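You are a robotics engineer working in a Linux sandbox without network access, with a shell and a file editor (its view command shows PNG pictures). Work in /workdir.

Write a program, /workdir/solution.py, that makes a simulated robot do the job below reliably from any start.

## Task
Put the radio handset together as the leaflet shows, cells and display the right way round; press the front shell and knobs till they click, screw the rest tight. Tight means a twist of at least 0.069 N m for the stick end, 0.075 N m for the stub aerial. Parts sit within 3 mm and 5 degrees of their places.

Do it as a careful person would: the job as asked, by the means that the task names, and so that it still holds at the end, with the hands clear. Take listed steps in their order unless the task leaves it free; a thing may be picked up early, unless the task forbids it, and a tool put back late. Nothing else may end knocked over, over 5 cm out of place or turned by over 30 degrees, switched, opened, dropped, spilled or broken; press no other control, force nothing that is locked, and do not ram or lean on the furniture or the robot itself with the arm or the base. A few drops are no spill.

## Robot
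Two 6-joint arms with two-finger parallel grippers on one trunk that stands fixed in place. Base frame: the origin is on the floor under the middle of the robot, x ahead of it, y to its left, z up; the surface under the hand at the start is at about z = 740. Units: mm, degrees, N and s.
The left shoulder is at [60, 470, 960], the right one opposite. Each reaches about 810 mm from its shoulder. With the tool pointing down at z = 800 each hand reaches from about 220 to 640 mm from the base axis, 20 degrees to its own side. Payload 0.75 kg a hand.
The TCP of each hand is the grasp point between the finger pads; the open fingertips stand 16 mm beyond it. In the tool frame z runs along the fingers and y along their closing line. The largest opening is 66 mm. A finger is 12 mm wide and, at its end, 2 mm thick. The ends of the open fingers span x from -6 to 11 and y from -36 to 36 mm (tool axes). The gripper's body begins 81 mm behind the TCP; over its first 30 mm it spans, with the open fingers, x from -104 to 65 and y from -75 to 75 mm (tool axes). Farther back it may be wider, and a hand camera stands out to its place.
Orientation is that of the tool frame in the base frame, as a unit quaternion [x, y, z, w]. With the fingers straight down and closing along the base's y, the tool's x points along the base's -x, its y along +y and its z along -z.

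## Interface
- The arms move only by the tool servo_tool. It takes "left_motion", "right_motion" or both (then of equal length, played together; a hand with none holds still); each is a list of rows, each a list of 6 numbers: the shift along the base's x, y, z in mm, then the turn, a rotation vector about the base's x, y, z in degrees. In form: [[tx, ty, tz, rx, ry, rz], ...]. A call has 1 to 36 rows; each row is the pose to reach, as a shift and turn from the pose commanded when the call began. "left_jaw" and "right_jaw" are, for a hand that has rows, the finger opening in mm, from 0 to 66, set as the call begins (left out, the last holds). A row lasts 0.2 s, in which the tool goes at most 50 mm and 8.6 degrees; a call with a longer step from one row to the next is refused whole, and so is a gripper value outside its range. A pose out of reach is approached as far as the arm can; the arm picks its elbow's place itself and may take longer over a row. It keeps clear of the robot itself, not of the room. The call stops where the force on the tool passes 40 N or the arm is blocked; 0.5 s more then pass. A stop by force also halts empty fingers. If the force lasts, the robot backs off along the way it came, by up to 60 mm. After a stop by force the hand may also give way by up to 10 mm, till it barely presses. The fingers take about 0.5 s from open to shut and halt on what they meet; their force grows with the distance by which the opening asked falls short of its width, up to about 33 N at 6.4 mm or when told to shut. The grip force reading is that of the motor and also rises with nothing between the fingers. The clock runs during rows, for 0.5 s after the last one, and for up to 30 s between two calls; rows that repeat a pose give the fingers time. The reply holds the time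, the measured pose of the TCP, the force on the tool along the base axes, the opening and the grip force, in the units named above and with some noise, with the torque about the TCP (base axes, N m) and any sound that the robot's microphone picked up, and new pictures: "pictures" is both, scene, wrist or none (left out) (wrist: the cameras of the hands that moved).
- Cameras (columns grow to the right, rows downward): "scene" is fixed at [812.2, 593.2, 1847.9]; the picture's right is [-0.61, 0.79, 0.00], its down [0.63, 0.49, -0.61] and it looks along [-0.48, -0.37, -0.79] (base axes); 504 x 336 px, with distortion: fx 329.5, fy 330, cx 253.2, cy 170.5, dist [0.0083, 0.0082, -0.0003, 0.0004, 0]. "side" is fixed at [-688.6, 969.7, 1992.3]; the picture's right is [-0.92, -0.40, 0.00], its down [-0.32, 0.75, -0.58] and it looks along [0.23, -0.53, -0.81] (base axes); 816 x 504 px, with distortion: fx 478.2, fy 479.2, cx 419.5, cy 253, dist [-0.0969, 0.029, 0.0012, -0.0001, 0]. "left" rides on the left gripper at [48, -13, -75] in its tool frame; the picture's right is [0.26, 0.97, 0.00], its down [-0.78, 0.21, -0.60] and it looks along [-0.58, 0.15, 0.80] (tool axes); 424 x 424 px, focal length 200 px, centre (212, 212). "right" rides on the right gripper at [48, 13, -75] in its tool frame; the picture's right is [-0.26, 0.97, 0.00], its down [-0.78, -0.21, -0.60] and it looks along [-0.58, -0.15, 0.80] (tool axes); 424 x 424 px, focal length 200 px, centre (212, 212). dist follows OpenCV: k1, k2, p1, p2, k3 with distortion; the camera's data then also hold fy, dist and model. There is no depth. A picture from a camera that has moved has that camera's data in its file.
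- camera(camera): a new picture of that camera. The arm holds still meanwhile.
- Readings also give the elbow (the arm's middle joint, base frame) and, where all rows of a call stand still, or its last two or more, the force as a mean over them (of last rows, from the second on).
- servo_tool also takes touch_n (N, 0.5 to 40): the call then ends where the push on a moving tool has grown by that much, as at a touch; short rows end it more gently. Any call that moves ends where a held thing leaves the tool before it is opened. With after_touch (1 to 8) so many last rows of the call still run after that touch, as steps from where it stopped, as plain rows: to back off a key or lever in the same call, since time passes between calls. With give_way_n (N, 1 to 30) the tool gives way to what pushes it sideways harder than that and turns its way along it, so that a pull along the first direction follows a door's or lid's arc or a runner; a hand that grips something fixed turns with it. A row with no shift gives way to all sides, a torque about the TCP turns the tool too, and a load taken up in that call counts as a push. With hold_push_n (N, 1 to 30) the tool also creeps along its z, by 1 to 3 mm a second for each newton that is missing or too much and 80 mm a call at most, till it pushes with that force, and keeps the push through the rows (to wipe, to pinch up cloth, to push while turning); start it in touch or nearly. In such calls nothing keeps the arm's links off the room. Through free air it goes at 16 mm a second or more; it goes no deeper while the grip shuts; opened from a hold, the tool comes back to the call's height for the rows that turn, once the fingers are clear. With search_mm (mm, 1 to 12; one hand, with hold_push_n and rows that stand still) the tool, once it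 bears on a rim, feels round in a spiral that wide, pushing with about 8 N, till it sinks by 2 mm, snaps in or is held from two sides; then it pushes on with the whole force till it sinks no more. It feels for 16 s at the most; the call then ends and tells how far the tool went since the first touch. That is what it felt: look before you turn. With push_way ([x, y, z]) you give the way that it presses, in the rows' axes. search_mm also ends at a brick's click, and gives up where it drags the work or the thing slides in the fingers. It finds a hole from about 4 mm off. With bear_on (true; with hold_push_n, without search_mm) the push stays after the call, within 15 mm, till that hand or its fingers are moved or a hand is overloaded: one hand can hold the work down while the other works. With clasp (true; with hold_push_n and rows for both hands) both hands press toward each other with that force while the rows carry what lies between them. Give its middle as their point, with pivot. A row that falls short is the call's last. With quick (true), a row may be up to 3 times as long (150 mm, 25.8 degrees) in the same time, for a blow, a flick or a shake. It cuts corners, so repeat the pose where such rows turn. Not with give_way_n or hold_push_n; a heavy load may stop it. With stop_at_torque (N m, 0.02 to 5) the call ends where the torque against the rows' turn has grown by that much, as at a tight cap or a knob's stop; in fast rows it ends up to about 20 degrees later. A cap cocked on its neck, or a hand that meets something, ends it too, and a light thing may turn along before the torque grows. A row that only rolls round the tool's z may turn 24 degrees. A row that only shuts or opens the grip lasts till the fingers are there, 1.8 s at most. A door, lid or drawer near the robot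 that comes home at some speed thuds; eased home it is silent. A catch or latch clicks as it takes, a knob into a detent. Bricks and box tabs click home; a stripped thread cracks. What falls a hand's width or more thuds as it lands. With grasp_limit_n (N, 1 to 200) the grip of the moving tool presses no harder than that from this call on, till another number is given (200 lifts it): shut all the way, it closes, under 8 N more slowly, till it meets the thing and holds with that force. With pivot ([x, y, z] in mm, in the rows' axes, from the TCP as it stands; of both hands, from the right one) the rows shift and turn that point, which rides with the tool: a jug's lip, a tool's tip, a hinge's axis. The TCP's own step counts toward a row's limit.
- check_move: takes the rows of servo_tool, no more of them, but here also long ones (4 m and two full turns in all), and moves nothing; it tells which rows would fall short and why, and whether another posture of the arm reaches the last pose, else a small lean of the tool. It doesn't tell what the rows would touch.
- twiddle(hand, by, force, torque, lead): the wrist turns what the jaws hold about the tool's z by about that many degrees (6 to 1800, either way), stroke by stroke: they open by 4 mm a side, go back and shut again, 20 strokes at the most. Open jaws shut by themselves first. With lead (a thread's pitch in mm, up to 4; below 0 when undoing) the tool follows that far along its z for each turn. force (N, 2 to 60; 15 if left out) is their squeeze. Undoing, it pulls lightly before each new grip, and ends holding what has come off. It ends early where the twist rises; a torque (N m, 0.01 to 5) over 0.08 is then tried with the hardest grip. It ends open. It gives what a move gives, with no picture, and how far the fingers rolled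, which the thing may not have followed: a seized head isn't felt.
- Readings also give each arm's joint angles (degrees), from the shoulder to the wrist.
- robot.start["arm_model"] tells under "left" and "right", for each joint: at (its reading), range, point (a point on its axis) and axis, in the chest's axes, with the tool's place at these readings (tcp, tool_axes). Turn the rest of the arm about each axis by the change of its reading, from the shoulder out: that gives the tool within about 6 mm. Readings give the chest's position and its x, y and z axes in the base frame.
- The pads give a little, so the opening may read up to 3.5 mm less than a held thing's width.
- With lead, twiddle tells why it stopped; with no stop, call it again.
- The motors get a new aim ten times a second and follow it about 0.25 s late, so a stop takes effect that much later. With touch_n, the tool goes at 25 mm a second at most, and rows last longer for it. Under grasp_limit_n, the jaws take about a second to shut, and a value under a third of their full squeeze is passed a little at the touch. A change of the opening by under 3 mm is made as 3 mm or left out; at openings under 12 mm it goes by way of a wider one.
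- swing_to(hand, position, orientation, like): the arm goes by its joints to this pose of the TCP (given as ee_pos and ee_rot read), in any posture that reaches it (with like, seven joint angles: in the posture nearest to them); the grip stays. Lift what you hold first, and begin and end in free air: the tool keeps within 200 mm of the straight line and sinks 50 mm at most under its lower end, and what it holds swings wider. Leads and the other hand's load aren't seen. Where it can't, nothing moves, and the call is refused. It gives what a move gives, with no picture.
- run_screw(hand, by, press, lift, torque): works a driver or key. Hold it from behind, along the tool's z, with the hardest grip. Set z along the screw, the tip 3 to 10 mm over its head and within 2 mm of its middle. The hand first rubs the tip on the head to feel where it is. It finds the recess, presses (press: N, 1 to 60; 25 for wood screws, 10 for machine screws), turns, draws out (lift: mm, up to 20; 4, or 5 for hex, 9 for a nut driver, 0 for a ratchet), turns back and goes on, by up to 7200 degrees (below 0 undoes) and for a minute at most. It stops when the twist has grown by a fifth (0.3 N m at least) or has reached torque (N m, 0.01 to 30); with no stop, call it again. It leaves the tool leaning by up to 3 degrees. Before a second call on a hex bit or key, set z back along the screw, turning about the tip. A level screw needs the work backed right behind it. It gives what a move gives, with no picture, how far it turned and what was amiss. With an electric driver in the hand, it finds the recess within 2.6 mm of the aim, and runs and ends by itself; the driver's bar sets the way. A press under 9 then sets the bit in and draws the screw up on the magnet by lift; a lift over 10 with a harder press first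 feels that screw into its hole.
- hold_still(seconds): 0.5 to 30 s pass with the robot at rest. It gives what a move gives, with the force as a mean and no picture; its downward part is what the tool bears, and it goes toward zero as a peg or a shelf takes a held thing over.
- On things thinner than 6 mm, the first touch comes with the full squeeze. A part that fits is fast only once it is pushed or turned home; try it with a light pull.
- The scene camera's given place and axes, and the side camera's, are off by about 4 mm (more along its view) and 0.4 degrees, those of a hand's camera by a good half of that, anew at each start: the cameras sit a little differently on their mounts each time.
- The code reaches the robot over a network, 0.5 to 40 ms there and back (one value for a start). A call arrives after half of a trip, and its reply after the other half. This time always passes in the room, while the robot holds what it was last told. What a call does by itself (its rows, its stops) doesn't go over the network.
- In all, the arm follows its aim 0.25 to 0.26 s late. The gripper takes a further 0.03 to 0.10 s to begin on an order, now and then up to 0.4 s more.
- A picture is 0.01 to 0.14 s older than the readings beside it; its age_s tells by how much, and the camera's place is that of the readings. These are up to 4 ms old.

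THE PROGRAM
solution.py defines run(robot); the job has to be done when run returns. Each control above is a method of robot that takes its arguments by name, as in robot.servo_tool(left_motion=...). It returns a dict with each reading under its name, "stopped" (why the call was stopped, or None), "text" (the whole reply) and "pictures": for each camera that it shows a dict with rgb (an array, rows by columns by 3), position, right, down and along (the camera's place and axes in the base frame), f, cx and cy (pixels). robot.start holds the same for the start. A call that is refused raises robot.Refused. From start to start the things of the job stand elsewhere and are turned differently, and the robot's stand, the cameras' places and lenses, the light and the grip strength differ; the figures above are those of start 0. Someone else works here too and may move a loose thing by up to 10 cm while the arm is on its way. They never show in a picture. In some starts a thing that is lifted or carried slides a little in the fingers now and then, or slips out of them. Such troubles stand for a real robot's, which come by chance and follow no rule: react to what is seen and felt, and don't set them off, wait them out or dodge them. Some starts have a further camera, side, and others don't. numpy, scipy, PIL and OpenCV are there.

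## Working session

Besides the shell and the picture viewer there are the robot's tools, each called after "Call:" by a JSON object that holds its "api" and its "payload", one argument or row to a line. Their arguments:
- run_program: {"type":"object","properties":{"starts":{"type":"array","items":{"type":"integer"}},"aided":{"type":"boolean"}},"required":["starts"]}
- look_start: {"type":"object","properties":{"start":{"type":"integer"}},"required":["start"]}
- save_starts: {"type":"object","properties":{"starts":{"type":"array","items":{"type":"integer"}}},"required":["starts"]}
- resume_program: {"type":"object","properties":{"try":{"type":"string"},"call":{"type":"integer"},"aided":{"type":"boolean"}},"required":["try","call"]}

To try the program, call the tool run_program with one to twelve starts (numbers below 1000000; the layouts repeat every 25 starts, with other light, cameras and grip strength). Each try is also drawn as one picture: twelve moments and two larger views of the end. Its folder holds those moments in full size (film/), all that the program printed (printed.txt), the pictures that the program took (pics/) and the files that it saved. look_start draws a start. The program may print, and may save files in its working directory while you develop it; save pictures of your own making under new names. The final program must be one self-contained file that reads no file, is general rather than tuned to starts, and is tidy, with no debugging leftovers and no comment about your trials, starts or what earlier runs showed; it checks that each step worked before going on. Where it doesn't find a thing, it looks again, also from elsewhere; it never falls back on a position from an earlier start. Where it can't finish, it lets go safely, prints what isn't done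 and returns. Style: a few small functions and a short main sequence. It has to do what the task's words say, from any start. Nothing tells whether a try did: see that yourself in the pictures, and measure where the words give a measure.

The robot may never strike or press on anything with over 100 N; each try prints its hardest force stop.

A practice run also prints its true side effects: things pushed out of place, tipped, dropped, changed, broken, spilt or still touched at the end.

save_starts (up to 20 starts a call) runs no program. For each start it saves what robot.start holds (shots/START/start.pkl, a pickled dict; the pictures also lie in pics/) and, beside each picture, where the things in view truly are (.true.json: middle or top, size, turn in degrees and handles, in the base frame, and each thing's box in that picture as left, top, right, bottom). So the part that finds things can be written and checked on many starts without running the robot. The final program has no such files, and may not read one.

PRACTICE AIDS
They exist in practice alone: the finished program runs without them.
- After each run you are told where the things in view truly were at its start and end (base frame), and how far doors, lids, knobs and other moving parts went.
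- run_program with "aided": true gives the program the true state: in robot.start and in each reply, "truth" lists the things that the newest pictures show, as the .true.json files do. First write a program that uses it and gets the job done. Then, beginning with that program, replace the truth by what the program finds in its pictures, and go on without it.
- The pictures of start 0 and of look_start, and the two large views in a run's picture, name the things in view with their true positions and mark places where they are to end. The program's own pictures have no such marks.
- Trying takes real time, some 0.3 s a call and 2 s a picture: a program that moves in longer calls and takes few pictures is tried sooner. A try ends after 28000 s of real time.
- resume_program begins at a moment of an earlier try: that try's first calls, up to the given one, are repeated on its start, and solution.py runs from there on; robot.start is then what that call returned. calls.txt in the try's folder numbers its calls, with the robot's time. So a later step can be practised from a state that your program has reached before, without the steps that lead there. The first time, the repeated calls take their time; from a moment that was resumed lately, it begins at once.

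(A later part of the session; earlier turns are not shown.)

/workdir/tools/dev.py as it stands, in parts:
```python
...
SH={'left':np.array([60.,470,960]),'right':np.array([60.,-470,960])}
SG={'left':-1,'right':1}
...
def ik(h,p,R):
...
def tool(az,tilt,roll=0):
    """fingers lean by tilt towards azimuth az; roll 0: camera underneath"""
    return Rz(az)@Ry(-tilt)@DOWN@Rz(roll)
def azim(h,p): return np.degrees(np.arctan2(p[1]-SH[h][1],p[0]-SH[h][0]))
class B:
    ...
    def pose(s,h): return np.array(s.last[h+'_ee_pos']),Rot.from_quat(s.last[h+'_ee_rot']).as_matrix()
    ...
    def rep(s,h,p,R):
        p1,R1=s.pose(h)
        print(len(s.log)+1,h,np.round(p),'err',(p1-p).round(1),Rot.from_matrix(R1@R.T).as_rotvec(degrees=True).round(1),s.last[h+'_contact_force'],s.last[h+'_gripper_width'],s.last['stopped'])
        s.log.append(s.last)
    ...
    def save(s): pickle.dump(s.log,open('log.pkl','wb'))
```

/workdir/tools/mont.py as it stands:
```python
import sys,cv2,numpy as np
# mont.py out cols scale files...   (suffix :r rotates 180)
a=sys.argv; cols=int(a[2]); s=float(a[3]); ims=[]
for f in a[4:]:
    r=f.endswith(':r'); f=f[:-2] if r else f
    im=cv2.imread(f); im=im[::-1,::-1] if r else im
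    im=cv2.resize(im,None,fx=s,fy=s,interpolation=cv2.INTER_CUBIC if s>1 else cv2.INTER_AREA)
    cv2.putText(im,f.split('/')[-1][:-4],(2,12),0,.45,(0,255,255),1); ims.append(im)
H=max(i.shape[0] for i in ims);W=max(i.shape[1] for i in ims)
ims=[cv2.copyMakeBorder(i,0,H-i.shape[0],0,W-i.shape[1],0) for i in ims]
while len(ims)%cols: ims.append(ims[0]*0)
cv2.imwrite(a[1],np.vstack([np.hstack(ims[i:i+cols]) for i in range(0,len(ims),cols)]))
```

View /workdir/v/a.png

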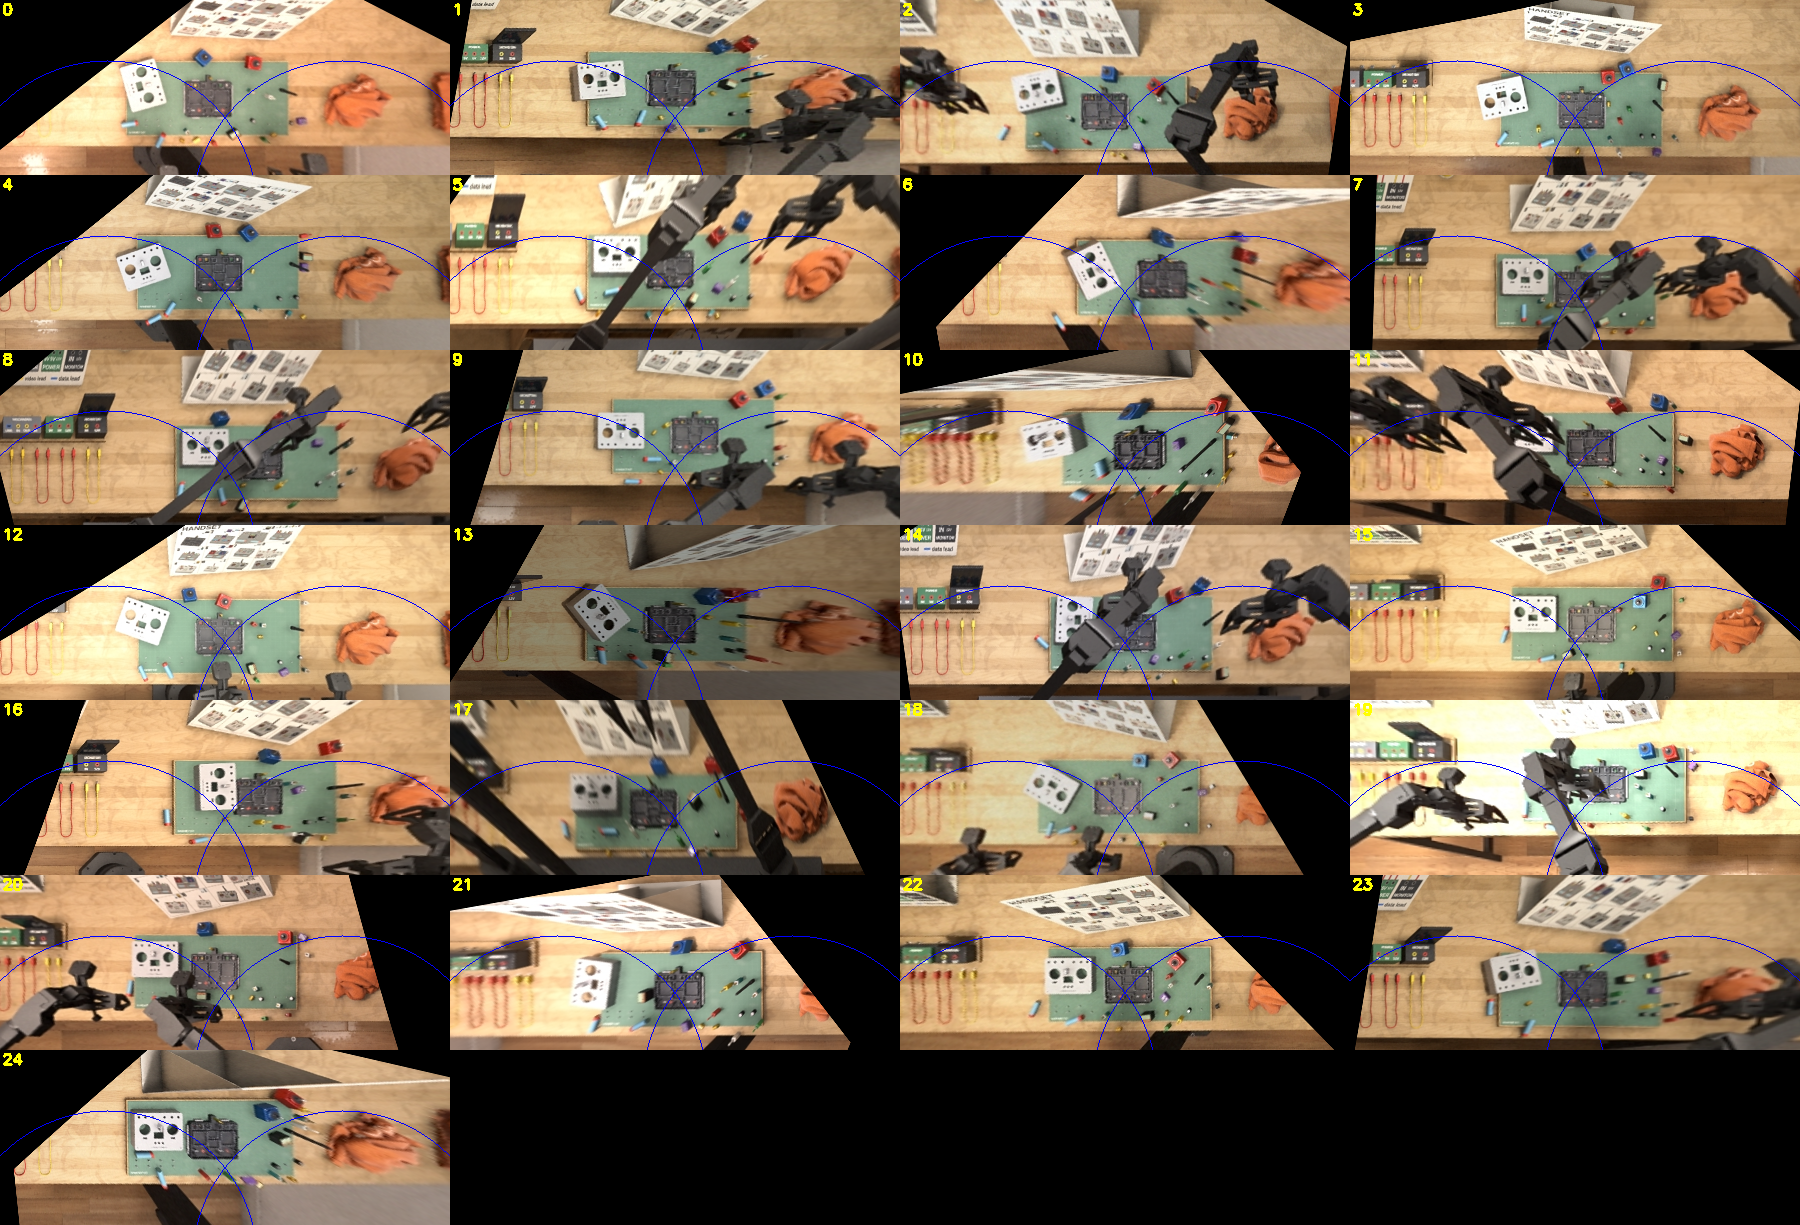

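```bash
cd /workdir; cat >> tools/dev.py <<'E'
class C(B):
    """tracks the commanded pose"""
    def __init__(s,robot):
        B.__init__(s,robot); s.cmd={h:s.pose(h) for h in SH}
    def go(s,h,p,R,pic=None,jaw=None,v=30,w=7,still=1,quiet=False,**k):
        q=ik(h,p,R)
        if q is None: print('NO IK',h,p); return
        p0,R0=s.cmd[h]; d=np.array(p)-p0; wv=Rot.from_matrix(R@R0.T).as_rotvec(degrees=True)
        n=int(max(1,np.ceil(np.linalg.norm(d)/v),np.ceil(np.linalg.norm(wv)/w)))
        rows=[[*map(float,d*(i+1)/n),*map(float,wv*(i+1)/n)] for i in range(n)]
        rows+=[rows[-1]]*still
        if pic: k['pictures']=pic
        if jaw is not None: k[h+'_jaw']=jaw
        s.last=s.r.servo_tool(**{h+'_motion':rows},**k)
        s.cmd[h]=(np.array(p,float),R); s.last['cmd']=(h,np.array(p,float),R)
        if quiet: s.log.append(s.last)
        else: s.rep(h,p,R)
    def swing(s,h,p,R):
        B.swing(s,h,p,R); s.cmd[h]=(np.array(p,float),R); s.last['cmd']=(h,np.array(p,float),R)
def look_pose(h,target,dist,az,tilt,roll,row=110):
    """tool pose that puts target at the picture's given row"""
    R=tool(az,tilt,roll); s=SG[h]
    along=np.array([-.58,-.15*s,.8]); down=np.array([-.78,-.21*s,-.6]); ray=along+down*(row-212)/200; ray/=np.linalg.norm(ray)
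    return np.array(target)-R@(np.array([48,13*s,-75])+ray*dist),R
E
cat > solution.py <<'E'
import sys; sys.path.insert(0,'/workdir/tools')
from dev import *
def run(robot):
    b=C(robot); h='left'; rng=np.random.default_rng(0)
    c=np.array([462,80,760.]); az=azim(h,c)
    b.go(h,[420,180,900],tool(az,0,0))
    for roll in (0,60,120,160,-60,-120,-160):
        R=tool(az,10,roll); 
        if roll==-60: b.swing(h,[420,180,900],R)
        else: b.go(h,[420,180,900],R,quiet=True)
        n=0
        for k in range(400):
            t=c+[*rng.uniform(-50,50,2),0]
            p,R=look_pose(h,t,rng.uniform(110,190),az+rng.uniform(-10,10),rng.uniform(-10,35),roll,rng.uniform(60,170))
            q=ik(h,p,R)
            if q is None or p[2]<835 or q[3]<25 or abs(q[6])>172 or abs(q[4])>60: continue
            b.go(h,p,R,'wrist',quiet=True); n+=1
            if n==6: break
    R=tool(az,0,0); p=np.array([400,200,830.])
    b.swing(h,p+[0,0,40],R)
    for ax in range(3):
        for d in [2]*8+[-2]*12+[1]*8:
            p=p+np.eye(3)[ax]*d; b.go(h,p,R,quiet=True)
    b.save()
E
```

```text
(no output)
```

Call:
{"api": "run_program", "payload": {
  "starts": [2],
  "aided": true
}}

```text
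start 2: the program ran to its end; ended at 160 s after 135 calls; force stops 0; side effects: none; picture: runs/006_start2/film.png
truly, at the start (base frame, mm): handset cell middle [383.0, 492.0, 749.0], turned -31.0 degrees; handset cell middle [316.0, 293.0, 763.0], turned -126.0 degrees; radio module middle [316.0, -56.0, 763.0], turned -101.0 degrees; display unit middle [534.0, -277.0, 754.0], turned 161.0 degrees; toggle switch middle [334.0, 142.0, 778.0], turned 81.0 degrees; toggle switch middle [282.0, 6.0, 764.0], turned 135.0 degrees; toggle switch middle [419.0, -75.0, 778.0], turned -21.0 degrees; toggle switch middle [496.0, -149.0, 778.0], turned 176.0 degrees; potentiometer middle [427.0, 208.0, 774.0], turned 94.0 degrees; stick gimbal middle [551.0, -130.0, 779.0], turned 52.0 degrees; potentiometer middle [391.0, -294.0, 760.0], turned 147.0 degrees; stick gimbal middle [603.0, 54.0, 779.0], turned 85.0 degrees; stick end middle [293.0, 51.0, 749.0], turned 166.0 degrees; stick end middle [369.0, 346.0, 761.0], turned 20.0 degrees; handset front shell middle [537.0, 335.0, 773.0], turned 103.0 degrees; stub aerial middle [495.0, -210.0, 794.0], turned -90.0 degrees
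truly, at the end (base frame, mm): handset cell middle [383.0, 492.0, 749.0], turned -31.0 degrees; handset cell middle [316.0, 293.0, 763.0], turned -126.0 degrees; radio module middle [316.0, -56.0, 763.0], turned -101.0 degrees; display unit middle [534.0, -277.0, 754.0], turned 161.0 degrees; toggle switch middle [334.0, 142.0, 778.0], turned 81.0 degrees; toggle switch middle [282.0, 6.0, 764.0], turned 135.0 degrees; toggle switch middle [419.0, -75.0, 778.0], turned -21.0 degrees; toggle switch middle [496.0, -149.0, 778.0], turned 176.0 degrees; potentiometer middle [427.0, 208.0, 774.0], turned 94.0 degrees; stick gimbal middle [551.0, -130.0, 779.0], turned 52.0 degrees; potentiometer middle [391.0, -294.0, 760.0], turned 147.0 degrees; stick gimbal middle [603.0, 54.0, 779.0], turned 85.0 degrees; stick end middle [293.0, 51.0, 749.0], turned 166.0 degrees; stick end middle [369.0, 346.0, 761.0], turned 20.0 degrees; handset front shell middle [537.0, 335.0, 773.0], turned 103.0 degrees; stub aerial middle [495.0, -210.0, 794.0], turned -90.0 degrees
1 left [420 180 900] err [-0.8  3.5 -0.7] [-0.1  0.3  0.6] [-3.8, 3.1, -0.7] 66.1 None
30 left [420 180 900] err [ -3.5   0.8 -19.7] [ 1.8  2.  -0.7] [5.5, -3.0, -0.3] 66.1 None
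51 left [400. 200. 870.] err [ -5.2   3.2 -20.3] [ 1.4  1.9 -0.1] [0.1, -0.2, -2.2] 66.1 None
```

```bash
cd /workdir; python3 - <<'E'
import sys; sys.path.insert(0,'/workdir/tools')
from dev import *
np.set_printoptions(linewidth=200,suppress=True,precision=2)
L=pickle.load(open('/workdir/runs/006_start2/log.pkl','rb'))
h='left'; pq=None
for i,r in enumerate(L):
    _,p,R=r['cmd']; qc=ik(h,p,R); pm=np.array(r[h+'_ee_pos']); qm=ik(h,pm,Rot.from_quat(r[h+'_ee_rot']).as_matrix())
    J=[0,1,3,4,5,6]
    if pq is not None and (i<16 or 50<=i<80 or i>=106) and qm is not None: print(i,(pm-p).round(1),'dq',(qc-pq)[J].round(1),'err',(qm-qc)[J],r[h+'_contact_force'])
    pq=qc
names=set()
for r in L:
    for t in r.get('truth',[]):
        if 'back' in t['name'] or t['name'] not in names: 
            if t['name'] not in names: print(t)
            names.add(t['name'])
E
```

```text
1 [ -2.   1. -15.] dq [ -0.4  -5.8  10.    1.2 -14.1  -1. ] err [-0.12  1.95 -0.15  0.49  0.23 -0.54] [4.3, -3.9, -0.3]
2 [-2.5  5.1 -2.3] dq [  2.6  13.   -7.8  -5.8 -21.8  15.1] err [-0.4  -0.54  1.39  0.81 -0.62 -0.88] [-1.7, 2.0, 0.2]
3 [-1.7  3.5 -3.5] dq [  1.9   4.8  -6.6  11.4  -0.1 -21.3] err [-0.38 -0.15  0.95  1.35 -0.38 -1.35] [-2.6, 2.1, 0.5]
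4 [ -0.4   3.4 -20.5] dq [  3.3  -6.6   6.  -13.    8.8  28. ] err [-0.32  2.17  0.17  0.31 -0.75 -0.58] [3.5, -3.8, -2.5]
5 [ -5.5   3.4 -20.8] dq [ -6.7   0.   -3.5   8.8   8.1 -24.4] err [-0.2   1.88  0.67  1.02 -0.15 -0.83] [-1.2, 0.1, -2.0]
6 [ -1.6   3.4 -16. ] dq [  2.1 -10.   22.    6.5 -25.4  -6.2] err [-0.47  1.81  0.08  1.81  0.06 -2.09] [3.5, -3.2, -1.4]
7 [-3.3  0.6 -3.3] dq [ -0.6  20.8 -36.   -8.2  30.3  11.5] err [-0.09 -0.13  0.88  0.89 -0.44 -0.74] [-5.1, 2.3, 0.3]
8 [ -2.2   0.2 -15.4] dq [ -2.6 -22.1  25.8   0.3   0.1 -62.7] err [-0.34  2.21 -0.5   1.37  0.64 -1.09] [3.6, -3.1, -0.3]
9 [-0.   3.1 -2.5] dq [  4.2  31.1 -44.2  -0.6  27.8  13.4] err [-0.46  0.16  0.23  0.6   0.24 -0.51] [-5.0, 4.3, -0.7]
10 [ -1.9   4.  -18.2] dq [  3.8 -21.3  34.7  -2.8 -29.7   2.9] err [-0.53  2.18 -0.28  1.2   0.55 -1.11] [5.1, -4.2, -1.4]
11 [ -0.8   5.1 -18. ] dq [  2.7  -3.3  12.    5.2 -19.4 -16.5] err [-0.58  2.26 -0.6   1.13  1.12 -1.1 ] [3.2, -2.5, -1.1]
12 [-3.8  1.2 -3. ] dq [-5.5  3.  -8.1  4.6  0.1 -7.8] err [-0.1   0.14  0.04  1.15  1.05 -1.  ] [-4.0, 3.2, 0.1]
13 [-0.7  3.1 -3.6] dq [  4.4  23.2 -47.1  -7.8  49.7  19.7] err [-0.46  0.09  0.5   0.9   0.18 -0.74] [-5.9, 6.2, -0.9]
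14 [ -5.5   2.5 -25.4] dq [ -2.7 -13.8  36.3  -2.5 -49.   -0.3] err [-0.06  2.73 -0.76  1.43  1.21 -1.59] [4.4, -4.8, -2.0]
15 [ -0.5  -1.2 -15.2] dq [ -7.  -18.9  16.5   3.8  20.6 -71.2] err [-0.05  2.81 -1.57  0.54  1.55 -0.39] [3.8, -3.1, -1.2]
50 [ -5.2   3.2 -20.3] dq [  -3.7   -3.    -6.8    0.1   35.3 -165.8] err [ 0.05  2.29  0.69  0.11 -0.61 -0.07] [0.1, -0.2, -2.2]
51 [-1.5 -0.1 -0.6] dq [-0.2  4.2  1.8  0.  -6.  -0.2] err [ 0.09  0.07  0.02  0.12  0.24 -0.  ] [-0.2, -0.3, 1.2]
52 [-3.5  0.7 -2.9] dq [-0.2  0.2 -0.4 -0.   0.2 -0.2] err [0.19 0.13 0.44 0.06 0.01 0.09] [-2.1, 1.7, 1.5]
53 [-5.1  1.6 -4.3] dq [-0.2  0.2 -0.4  0.   0.2 -0.2] err [ 0.25  0.14  0.76  0.   -0.06  0.22] [-3.3, 2.9, 0.9]
54 [-4.3  1.5 -4.3] dq [-0.2  0.2 -0.4 -0.   0.2 -0.2] err [ 0.17  0.11  0.81  0.06 -0.33  0.11] [-3.1, 2.8, 0.0]
55 [-4.6  1.3 -4.2] dq [-0.2  0.2 -0.4  0.   0.2 -0.2] err [ 0.21  0.07  0.84  0.06 -0.33  0.16] [-3.7, 1.7, -0.3]
56 [-4.3  1.  -5.1] dq [-0.2  0.2 -0.4 -0.   0.2 -0.2] err [ 0.22  0.23  0.77  0.05 -0.42  0.16] [-4.0, 2.2, 0.8]
57 [-4.4  0.7 -4.5] dq [-0.2  0.2 -0.4 -0.   0.2 -0.2] err [ 0.25  0.18  0.72  0.05 -0.31  0.2 ] [-2.8, 2.7, -0.4]
58 [-4.2  1.3 -4.5] dq [-0.2  0.3 -0.4  0.   0.2 -0.2] err [ 0.18  0.14  0.78  0.05 -0.34  0.13] [-3.4, 2.5, 1.0]
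59 [-2.1  1.3 -4.5] dq [ 0.2 -0.3  0.4 -0.  -0.2  0.2] err [ 0.01  0.41  0.31  0.05 -0.13 -0.04] [-1.3, 0.9, 0.7]
60 [-0.8  1.7 -5.1] dq [ 0.2 -0.2  0.4  0.  -0.2  0.2] err [-0.14  0.66  0.01  0.08  0.03 -0.21] [0.6, -1.7, 0.7]
61 [-1.5  2.5 -7.2] dq [ 0.2 -0.2  0.4  0.  -0.2  0.2] err [-0.15  0.86  0.14  0.03 -0.05 -0.19] [1.4, -1.2, 1.1]
62 [-1.3  2.8 -8.4] dq [ 0.2 -0.2  0.4 -0.  -0.2  0.2] err [-0.22  1.11 -0.02  0.1   0.08 -0.2 ] [2.3, -1.7, 0.4]
63 [ -1.8   3.6 -10.7] dq [ 0.2 -0.2  0.4  0.  -0.2  0.2] err [-0.26  1.42 -0.03  0.09  0.14 -0.23] [3.2, -1.3, 0.1]
64 [ -2.    3.4 -12.2] dq [ 0.2 -0.2  0.4 -0.  -0.2  0.2] err [-0.19  1.66 -0.1  -0.    0.11 -0.11] [2.7, -2.3, -0.5]
65 [ -2.7   3.7 -13.7] dq [ 0.2 -0.2  0.4  0.  -0.2  0.2] err [-0.14  1.86 -0.08 -0.05  0.15 -0.18] [3.7, -2.3, -0.8]
66 [ -3.6   4.5 -15.5] dq [ 0.2 -0.2  0.4 -0.  -0.2  0.2] err [-0.15  2.08 -0.03 -0.06  0.24 -0.18] [3.1, -1.6, -1.1]
67 [ -4.3   4.9 -17.7] dq [ 0.2 -0.2  0.4  0.  -0.2  0.2] err [-0.15  2.27  0.16 -0.02 -0.04 -0.2 ] [4.2, -3.3, -1.1]
68 [ -4.5   5.  -17.4] dq [ 0.2 -0.2  0.4  0.  -0.2  0.2] err [-0.11  2.29  0.08 -0.1   0.17 -0.11] [3.8, -3.5, -1.3]
69 [ -3.7   4.8 -17.6] dq [ 0.2 -0.2  0.4 -0.  -0.2  0.2] err [-0.15  2.43 -0.12 -0.09  0.22 -0.17] [4.3, -2.5, -1.6]
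70 [ -3.6   4.5 -17.2] dq [ 0.2 -0.2  0.4  0.  -0.2  0.2] err [-0.17  2.35 -0.06  0.01  0.1  -0.24] [4.2, -3.2, -1.3]
71 [ -4.7   4.5 -17.1] dq [-0.1  0.1 -0.2  0.   0.1 -0.1] err [-0.08  2.21  0.16  0.01  0.02 -0.15] [2.3, -2.9, -0.8]
72 [ -5.6   4.4 -16.9] dq [-0.1  0.1 -0.2 -0.   0.1 -0.1] err [ 0.01  2.09  0.32  0.01 -0.02 -0.06] [1.8, -1.0, -1.6]
73 [ -6.5   4.3 -16.7] dq [-0.1  0.1 -0.2  0.   0.1 -0.1] err [ 0.11  1.91  0.59 -0.03 -0.22  0.06] [0.2, 0.6, -2.1]
74 [ -7.4   4.3 -16.2] dq [-0.1  0.1 -0.2 -0.   0.1 -0.1] err [ 0.19  1.75  0.76 -0.03 -0.23  0.14] [-0.6, -0.5, -1.3]
75 [ -7.    3.7 -15.3] dq [-0.1  0.1 -0.2 -0.   0.1 -0.1] err [ 0.18  1.67  0.68  0.06 -0.21  0.08] [-1.0, -0.3, -1.9]
76 [ -7.2   3.3 -14.5] dq [-0.1  0.1 -0.2  0.   0.1 -0.1] err [ 0.27  1.47  0.84 -0.02 -0.38  0.21] [-1.0, 1.3, -0.9]
77 [ -6.8   2.8 -13.3] dq [-0.1  0.1 -0.2 -0.   0.1 -0.1] err [ 0.25  1.35  0.76  0.07 -0.33  0.14] [-1.6, 0.4, -1.6]
78 [ -5.6   2.8 -12.2] dq [-0.1  0.1 -0.2 -0.   0.1 -0.1] err [ 0.18  1.24  0.67 -0.02 -0.36  0.12] [-2.2, 1.1, -0.5]
79 [ -4.9   1.5 -11.9] dq [-0.2 -0.2  0.3 -0.  -0.1 -0.2] err [ 0.21  1.4   0.33  0.11 -0.2   0.07] [0.3, -0.1, -0.6]
106 [-3.3  0.4 -7.7] dq [-0.1 -0.1  0.2 -0.  -0.1 -0.1] err [ 0.23  1.05 -0.05 -0.    0.2   0.21] [1.5, -0.9, 1.5]
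107 [-3.5  0.7 -9.9] dq [ 0.  -0.2 -0.1  0.   0.3 -0. ] err [ 0.22  1.23  0.14 -0.   -0.18  0.2 ] [2.1, -1.0, -0.2]
108 [ -4.    1.3 -11.7] dq [ 0.  -0.2 -0.1  0.   0.3 -0. ] err [ 0.23  1.38  0.3  -0.1  -0.34  0.22] [0.3, -0.4, -0.8]
109 [ -4.5   1.8 -13.7] dq [ 0.  -0.2 -0.1 -0.   0.3 -0. ] err [ 0.19  1.6   0.38 -0.02 -0.42  0.14] [1.5, -1.8, -0.3]
110 [ -5.3   2.5 -15.5] dq [ 0.  -0.2 -0.1  0.   0.3  0. ] err [ 0.19  1.82  0.41 -0.03 -0.31  0.14] [1.7, -1.3, -1.0]
111 [ -5.6   2.9 -17.2] dq [ 0.  -0.2 -0.1 -0.   0.3  0. ] err [ 0.16  1.98  0.53  0.01 -0.48  0.09] [0.5, -0.8, -2.5]
112 [ -6.4   4.  -19.1] dq [ 0.  -0.2 -0.1  0.   0.3 -0. ] err [ 0.12  2.18  0.64 -0.01 -0.42  0.06] [-0.1, -1.0, -1.8]
113 [ -7.2   4.5 -20.6] dq [ 0.  -0.2 -0.1 -0.   0.3  0. ] err [ 0.15  2.32  0.74 -0.06 -0.42  0.12] [-0.2, -0.6, -3.1]
114 [ -7.1   4.5 -21. ] dq [ 0.  -0.2 -0.1  0.   0.3 -0. ] err [ 0.14  2.36  0.76 -0.06 -0.48  0.11] [1.1, -0.2, -3.2]
115 [ -6.9   4.4 -18.7] dq [ 0.   0.2  0.1 -0.  -0.3  0. ] err [ 0.14  2.16  0.58 -0.06 -0.1   0.11] [0.9, -0.6, -1.1]
116 [ -6.8   4.2 -16.4] dq [ 0.   0.2  0.1  0.  -0.3 -0. ] err [ 0.15  1.95  0.41 -0.06  0.28  0.12] [0.8, -0.8, -0.5]
117 [ -6.1   4.  -14.2] dq [ 0.   0.2  0.1 -0.  -0.3  0. ] err [ 0.11  1.63  0.46 -0.05  0.19  0.07] [1.7, -0.3, -0.6]
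118 [ -4.6   2.9 -12.3] dq [ 0.   0.2  0.1  0.  -0.3 -0. ] err [ 0.09  1.52  0.2  -0.04  0.2   0.05] [0.9, -0.1, -0.2]
119 [ -3.7   2.1 -10. ] dq [ 0.   0.2  0.1 -0.  -0.3 -0. ] err [ 0.1   1.26  0.11 -0.02  0.18  0.04] [1.2, -0.8, -0.4]
120 [-3.1  1.8 -8.1] dq [ 0.   0.2  0.1  0.  -0.3  0. ] err [ 0.07  0.97  0.18 -0.01  0.04  0.01] [0.5, -0.3, -0.4]
121 [-2.3  1.1 -6.2] dq [ 0.   0.2  0.1 -0.  -0.3  0. ] err [0.06 0.79 0.05 0.05 0.1  0.01] [0.7, -1.1, 0.8]
122 [-1.6  0.6 -4.7] dq [ 0.   0.2  0.1 -0.  -0.3  0. ] err [ 0.08  0.65 -0.05 -0.03  0.12  0.03] [1.6, -1.6, 1.6]
123 [-1.2  0.3 -3. ] dq [ 0.   0.2  0.1 -0.  -0.3  0. ] err [ 0.11  0.42 -0.05 -0.11  0.13  0.15] [0.2, -0.4, 2.1]
124 [-1.4  0.7 -2. ] dq [ 0.   0.2  0.1  0.  -0.3 -0. ] err [ 0.05  0.18  0.15 -0.02  0.03  0.03] [0.7, -0.8, 2.3]
125 [-1.3  0.7 -1.8] dq [ 0.   0.2  0.1  0.  -0.3 -0. ] err [ 0.04  0.17  0.12 -0.02  0.07  0.03] [-0.1, 0.1, 1.5]
126 [-1.2  0.6 -1.7] dq [ 0.   0.2  0.1 -0.  -0.3  0. ] err [ 0.04  0.18  0.08 -0.02  0.1   0.03] [-0.1, 0.3, 1.3]
127 [-1.5  0.8 -3.1] dq [ 0.  -0.1 -0.   0.   0.1 -0. ] err [ 0.05  0.28  0.23 -0.02 -0.15  0.03] [0.2, -1.0, 1.6]
128 [-1.6  0.9 -4.2] dq [ 0.  -0.1 -0.  -0.   0.1  0. ] err [ 0.04  0.38  0.31 -0.02 -0.33  0.03] [-1.3, 0.4, 1.1]
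129 [-1.6  0.8 -5.5] dq [ 0.  -0.1 -0.   0.   0.1  0. ] err [ 0.09  0.61  0.21 -0.11 -0.32  0.13] [0.7, 0.2, -0.2]
130 [-1.8  1.  -6.5] dq [ 0.  -0.1 -0.  -0.   0.1  0. ] err [ 0.07  0.73  0.22 -0.07 -0.34  0.09] [0.0, -0.2, -0.5]
131 [-2.1  1.2 -7.6] dq [ 0.  -0.1 -0.   0.   0.2  0. ] err [ 0.06  0.86  0.26 -0.03 -0.4   0.05] [-0.5, -0.3, -1.4]
132 [-2.6  1.9 -8.4] dq [ 0.  -0.1 -0.  -0.   0.2  0. ] err [-0.    0.94  0.31  0.05 -0.31 -0.1 ] [-0.8, 1.1, -0.7]
133 [-2.8  2.1 -9.4] dq [ 0.  -0.1 -0.   0.   0.2  0. ] err [-0.    1.    0.43  0.05 -0.49 -0.1 ] [-0.9, -0.7, 0.2]
134 [ -3.3   2.7 -10.1] dq [ 0.  -0.1 -0.   0.   0.2 -0. ] err [-0.01  1.09  0.44 -0.01 -0.33 -0.02] [-0.2, 0.9, -1.1]
{'name': 'handset cell', 'centre': [383.0, 492.0, 749.0], 'size': [65.0, 18.0, 18.0], 'yaw': -31.0, 'tilt': 172, 'foot_top_z': [739.0, 759.0]}
{'name': 'radio module', 'centre': [316.0, -56.0, 763.0], 'size': [32.0, 24.0, 19.0], 'yaw': -101.0, 'tilt': 0, 'foot_top_z': [754.0, 773.0]}
{'name': 'display unit', 'centre': [534.0, -277.0, 754.0], 'size': [40.0, 28.0, 27.0], 'yaw': 161.0, 'tilt': 90, 'foot_top_z': [740.0, 768.0]}
{'name': 'toggle switch', 'centre': [334.0, 142.0, 778.0], 'size': [14.0, 14.0, 47.0], 'yaw': 81.0, 'tilt': 0, 'foot_top_z': [754.0, 801.0]}
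{'name': 'potentiometer', 'centre': [427.0, 208.0, 774.0], 'size': [14.0, 14.0, 39.0], 'yaw': 94.0, 'tilt': 0, 'foot_top_z': [754.0, 793.0]}
{'name': 'stick gimbal', 'centre': [551.0, -130.0, 779.0], 'size': [50.0, 50.0, 49.0], 'yaw': 52.0, 'tilt': 0, 'foot_top_z': [754.0, 803.0]}
{'name': 'stick end', 'centre': [293.0, 51.0, 749.0], 'size': [14.0, 14.0, 18.0], 'yaw': 166.0, 'tilt': 180, 'foot_top_z': [740.0, 758.0]}
{'name': 'handset front shell', 'centre': [537.0, 335.0, 773.0], 'size': [180.0, 140.0, 38.0], 'yaw': 103.0, 'tilt': 0, 'foot_top_z': [754.0, 792.0]}
{'name': 'stub aerial', 'centre': [495.0, -210.0, 794.0], 'size': [15.0, 15.0, 81.0], 'yaw': -90.0, 'tilt': 0, 'foot_top_z': [754.0, 835.0]}
{'name': 'trim knob', 'centre': [382.0, -207.0, 761.0], 'size': [16.0, 16.0, 14.0], 'yaw': -115.0, 'tilt': 0, 'foot_top_z': [754.0, 768.0]}
```

```bash
cd /workdir; P=runs/006_start2/pics; ls $P | grep left.png | tr '\n' ' '; python3 tools/mont.py v/a.png 7 0.6 $(ls $P/*_left.png | tail -n +2)
```

```text
000_left.png 003_left.png 005_left.png 006_left.png 007_left.png 008_left.png 009_left.png 012_left.png 013_left.png 015_left.png 016_left.png 017_left.png 018_left.png 021_left.png 022_left.png 024_left.png 025_left.png 026_left.png 027_left.png 030_left.png 031_left.png 033_left.png 034_left.png 035_left.png 036_left.png 039_left.png 040_left.png 042_left.png 043_left.png 044_left.png 045_left.png 048_left.png 049_left.png 051_left.png 052_left.png 053_left.png 054_left.png 057_left.png 058_left.png 059_left.png 060_left.png 062_left.png 063_left.png 
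```

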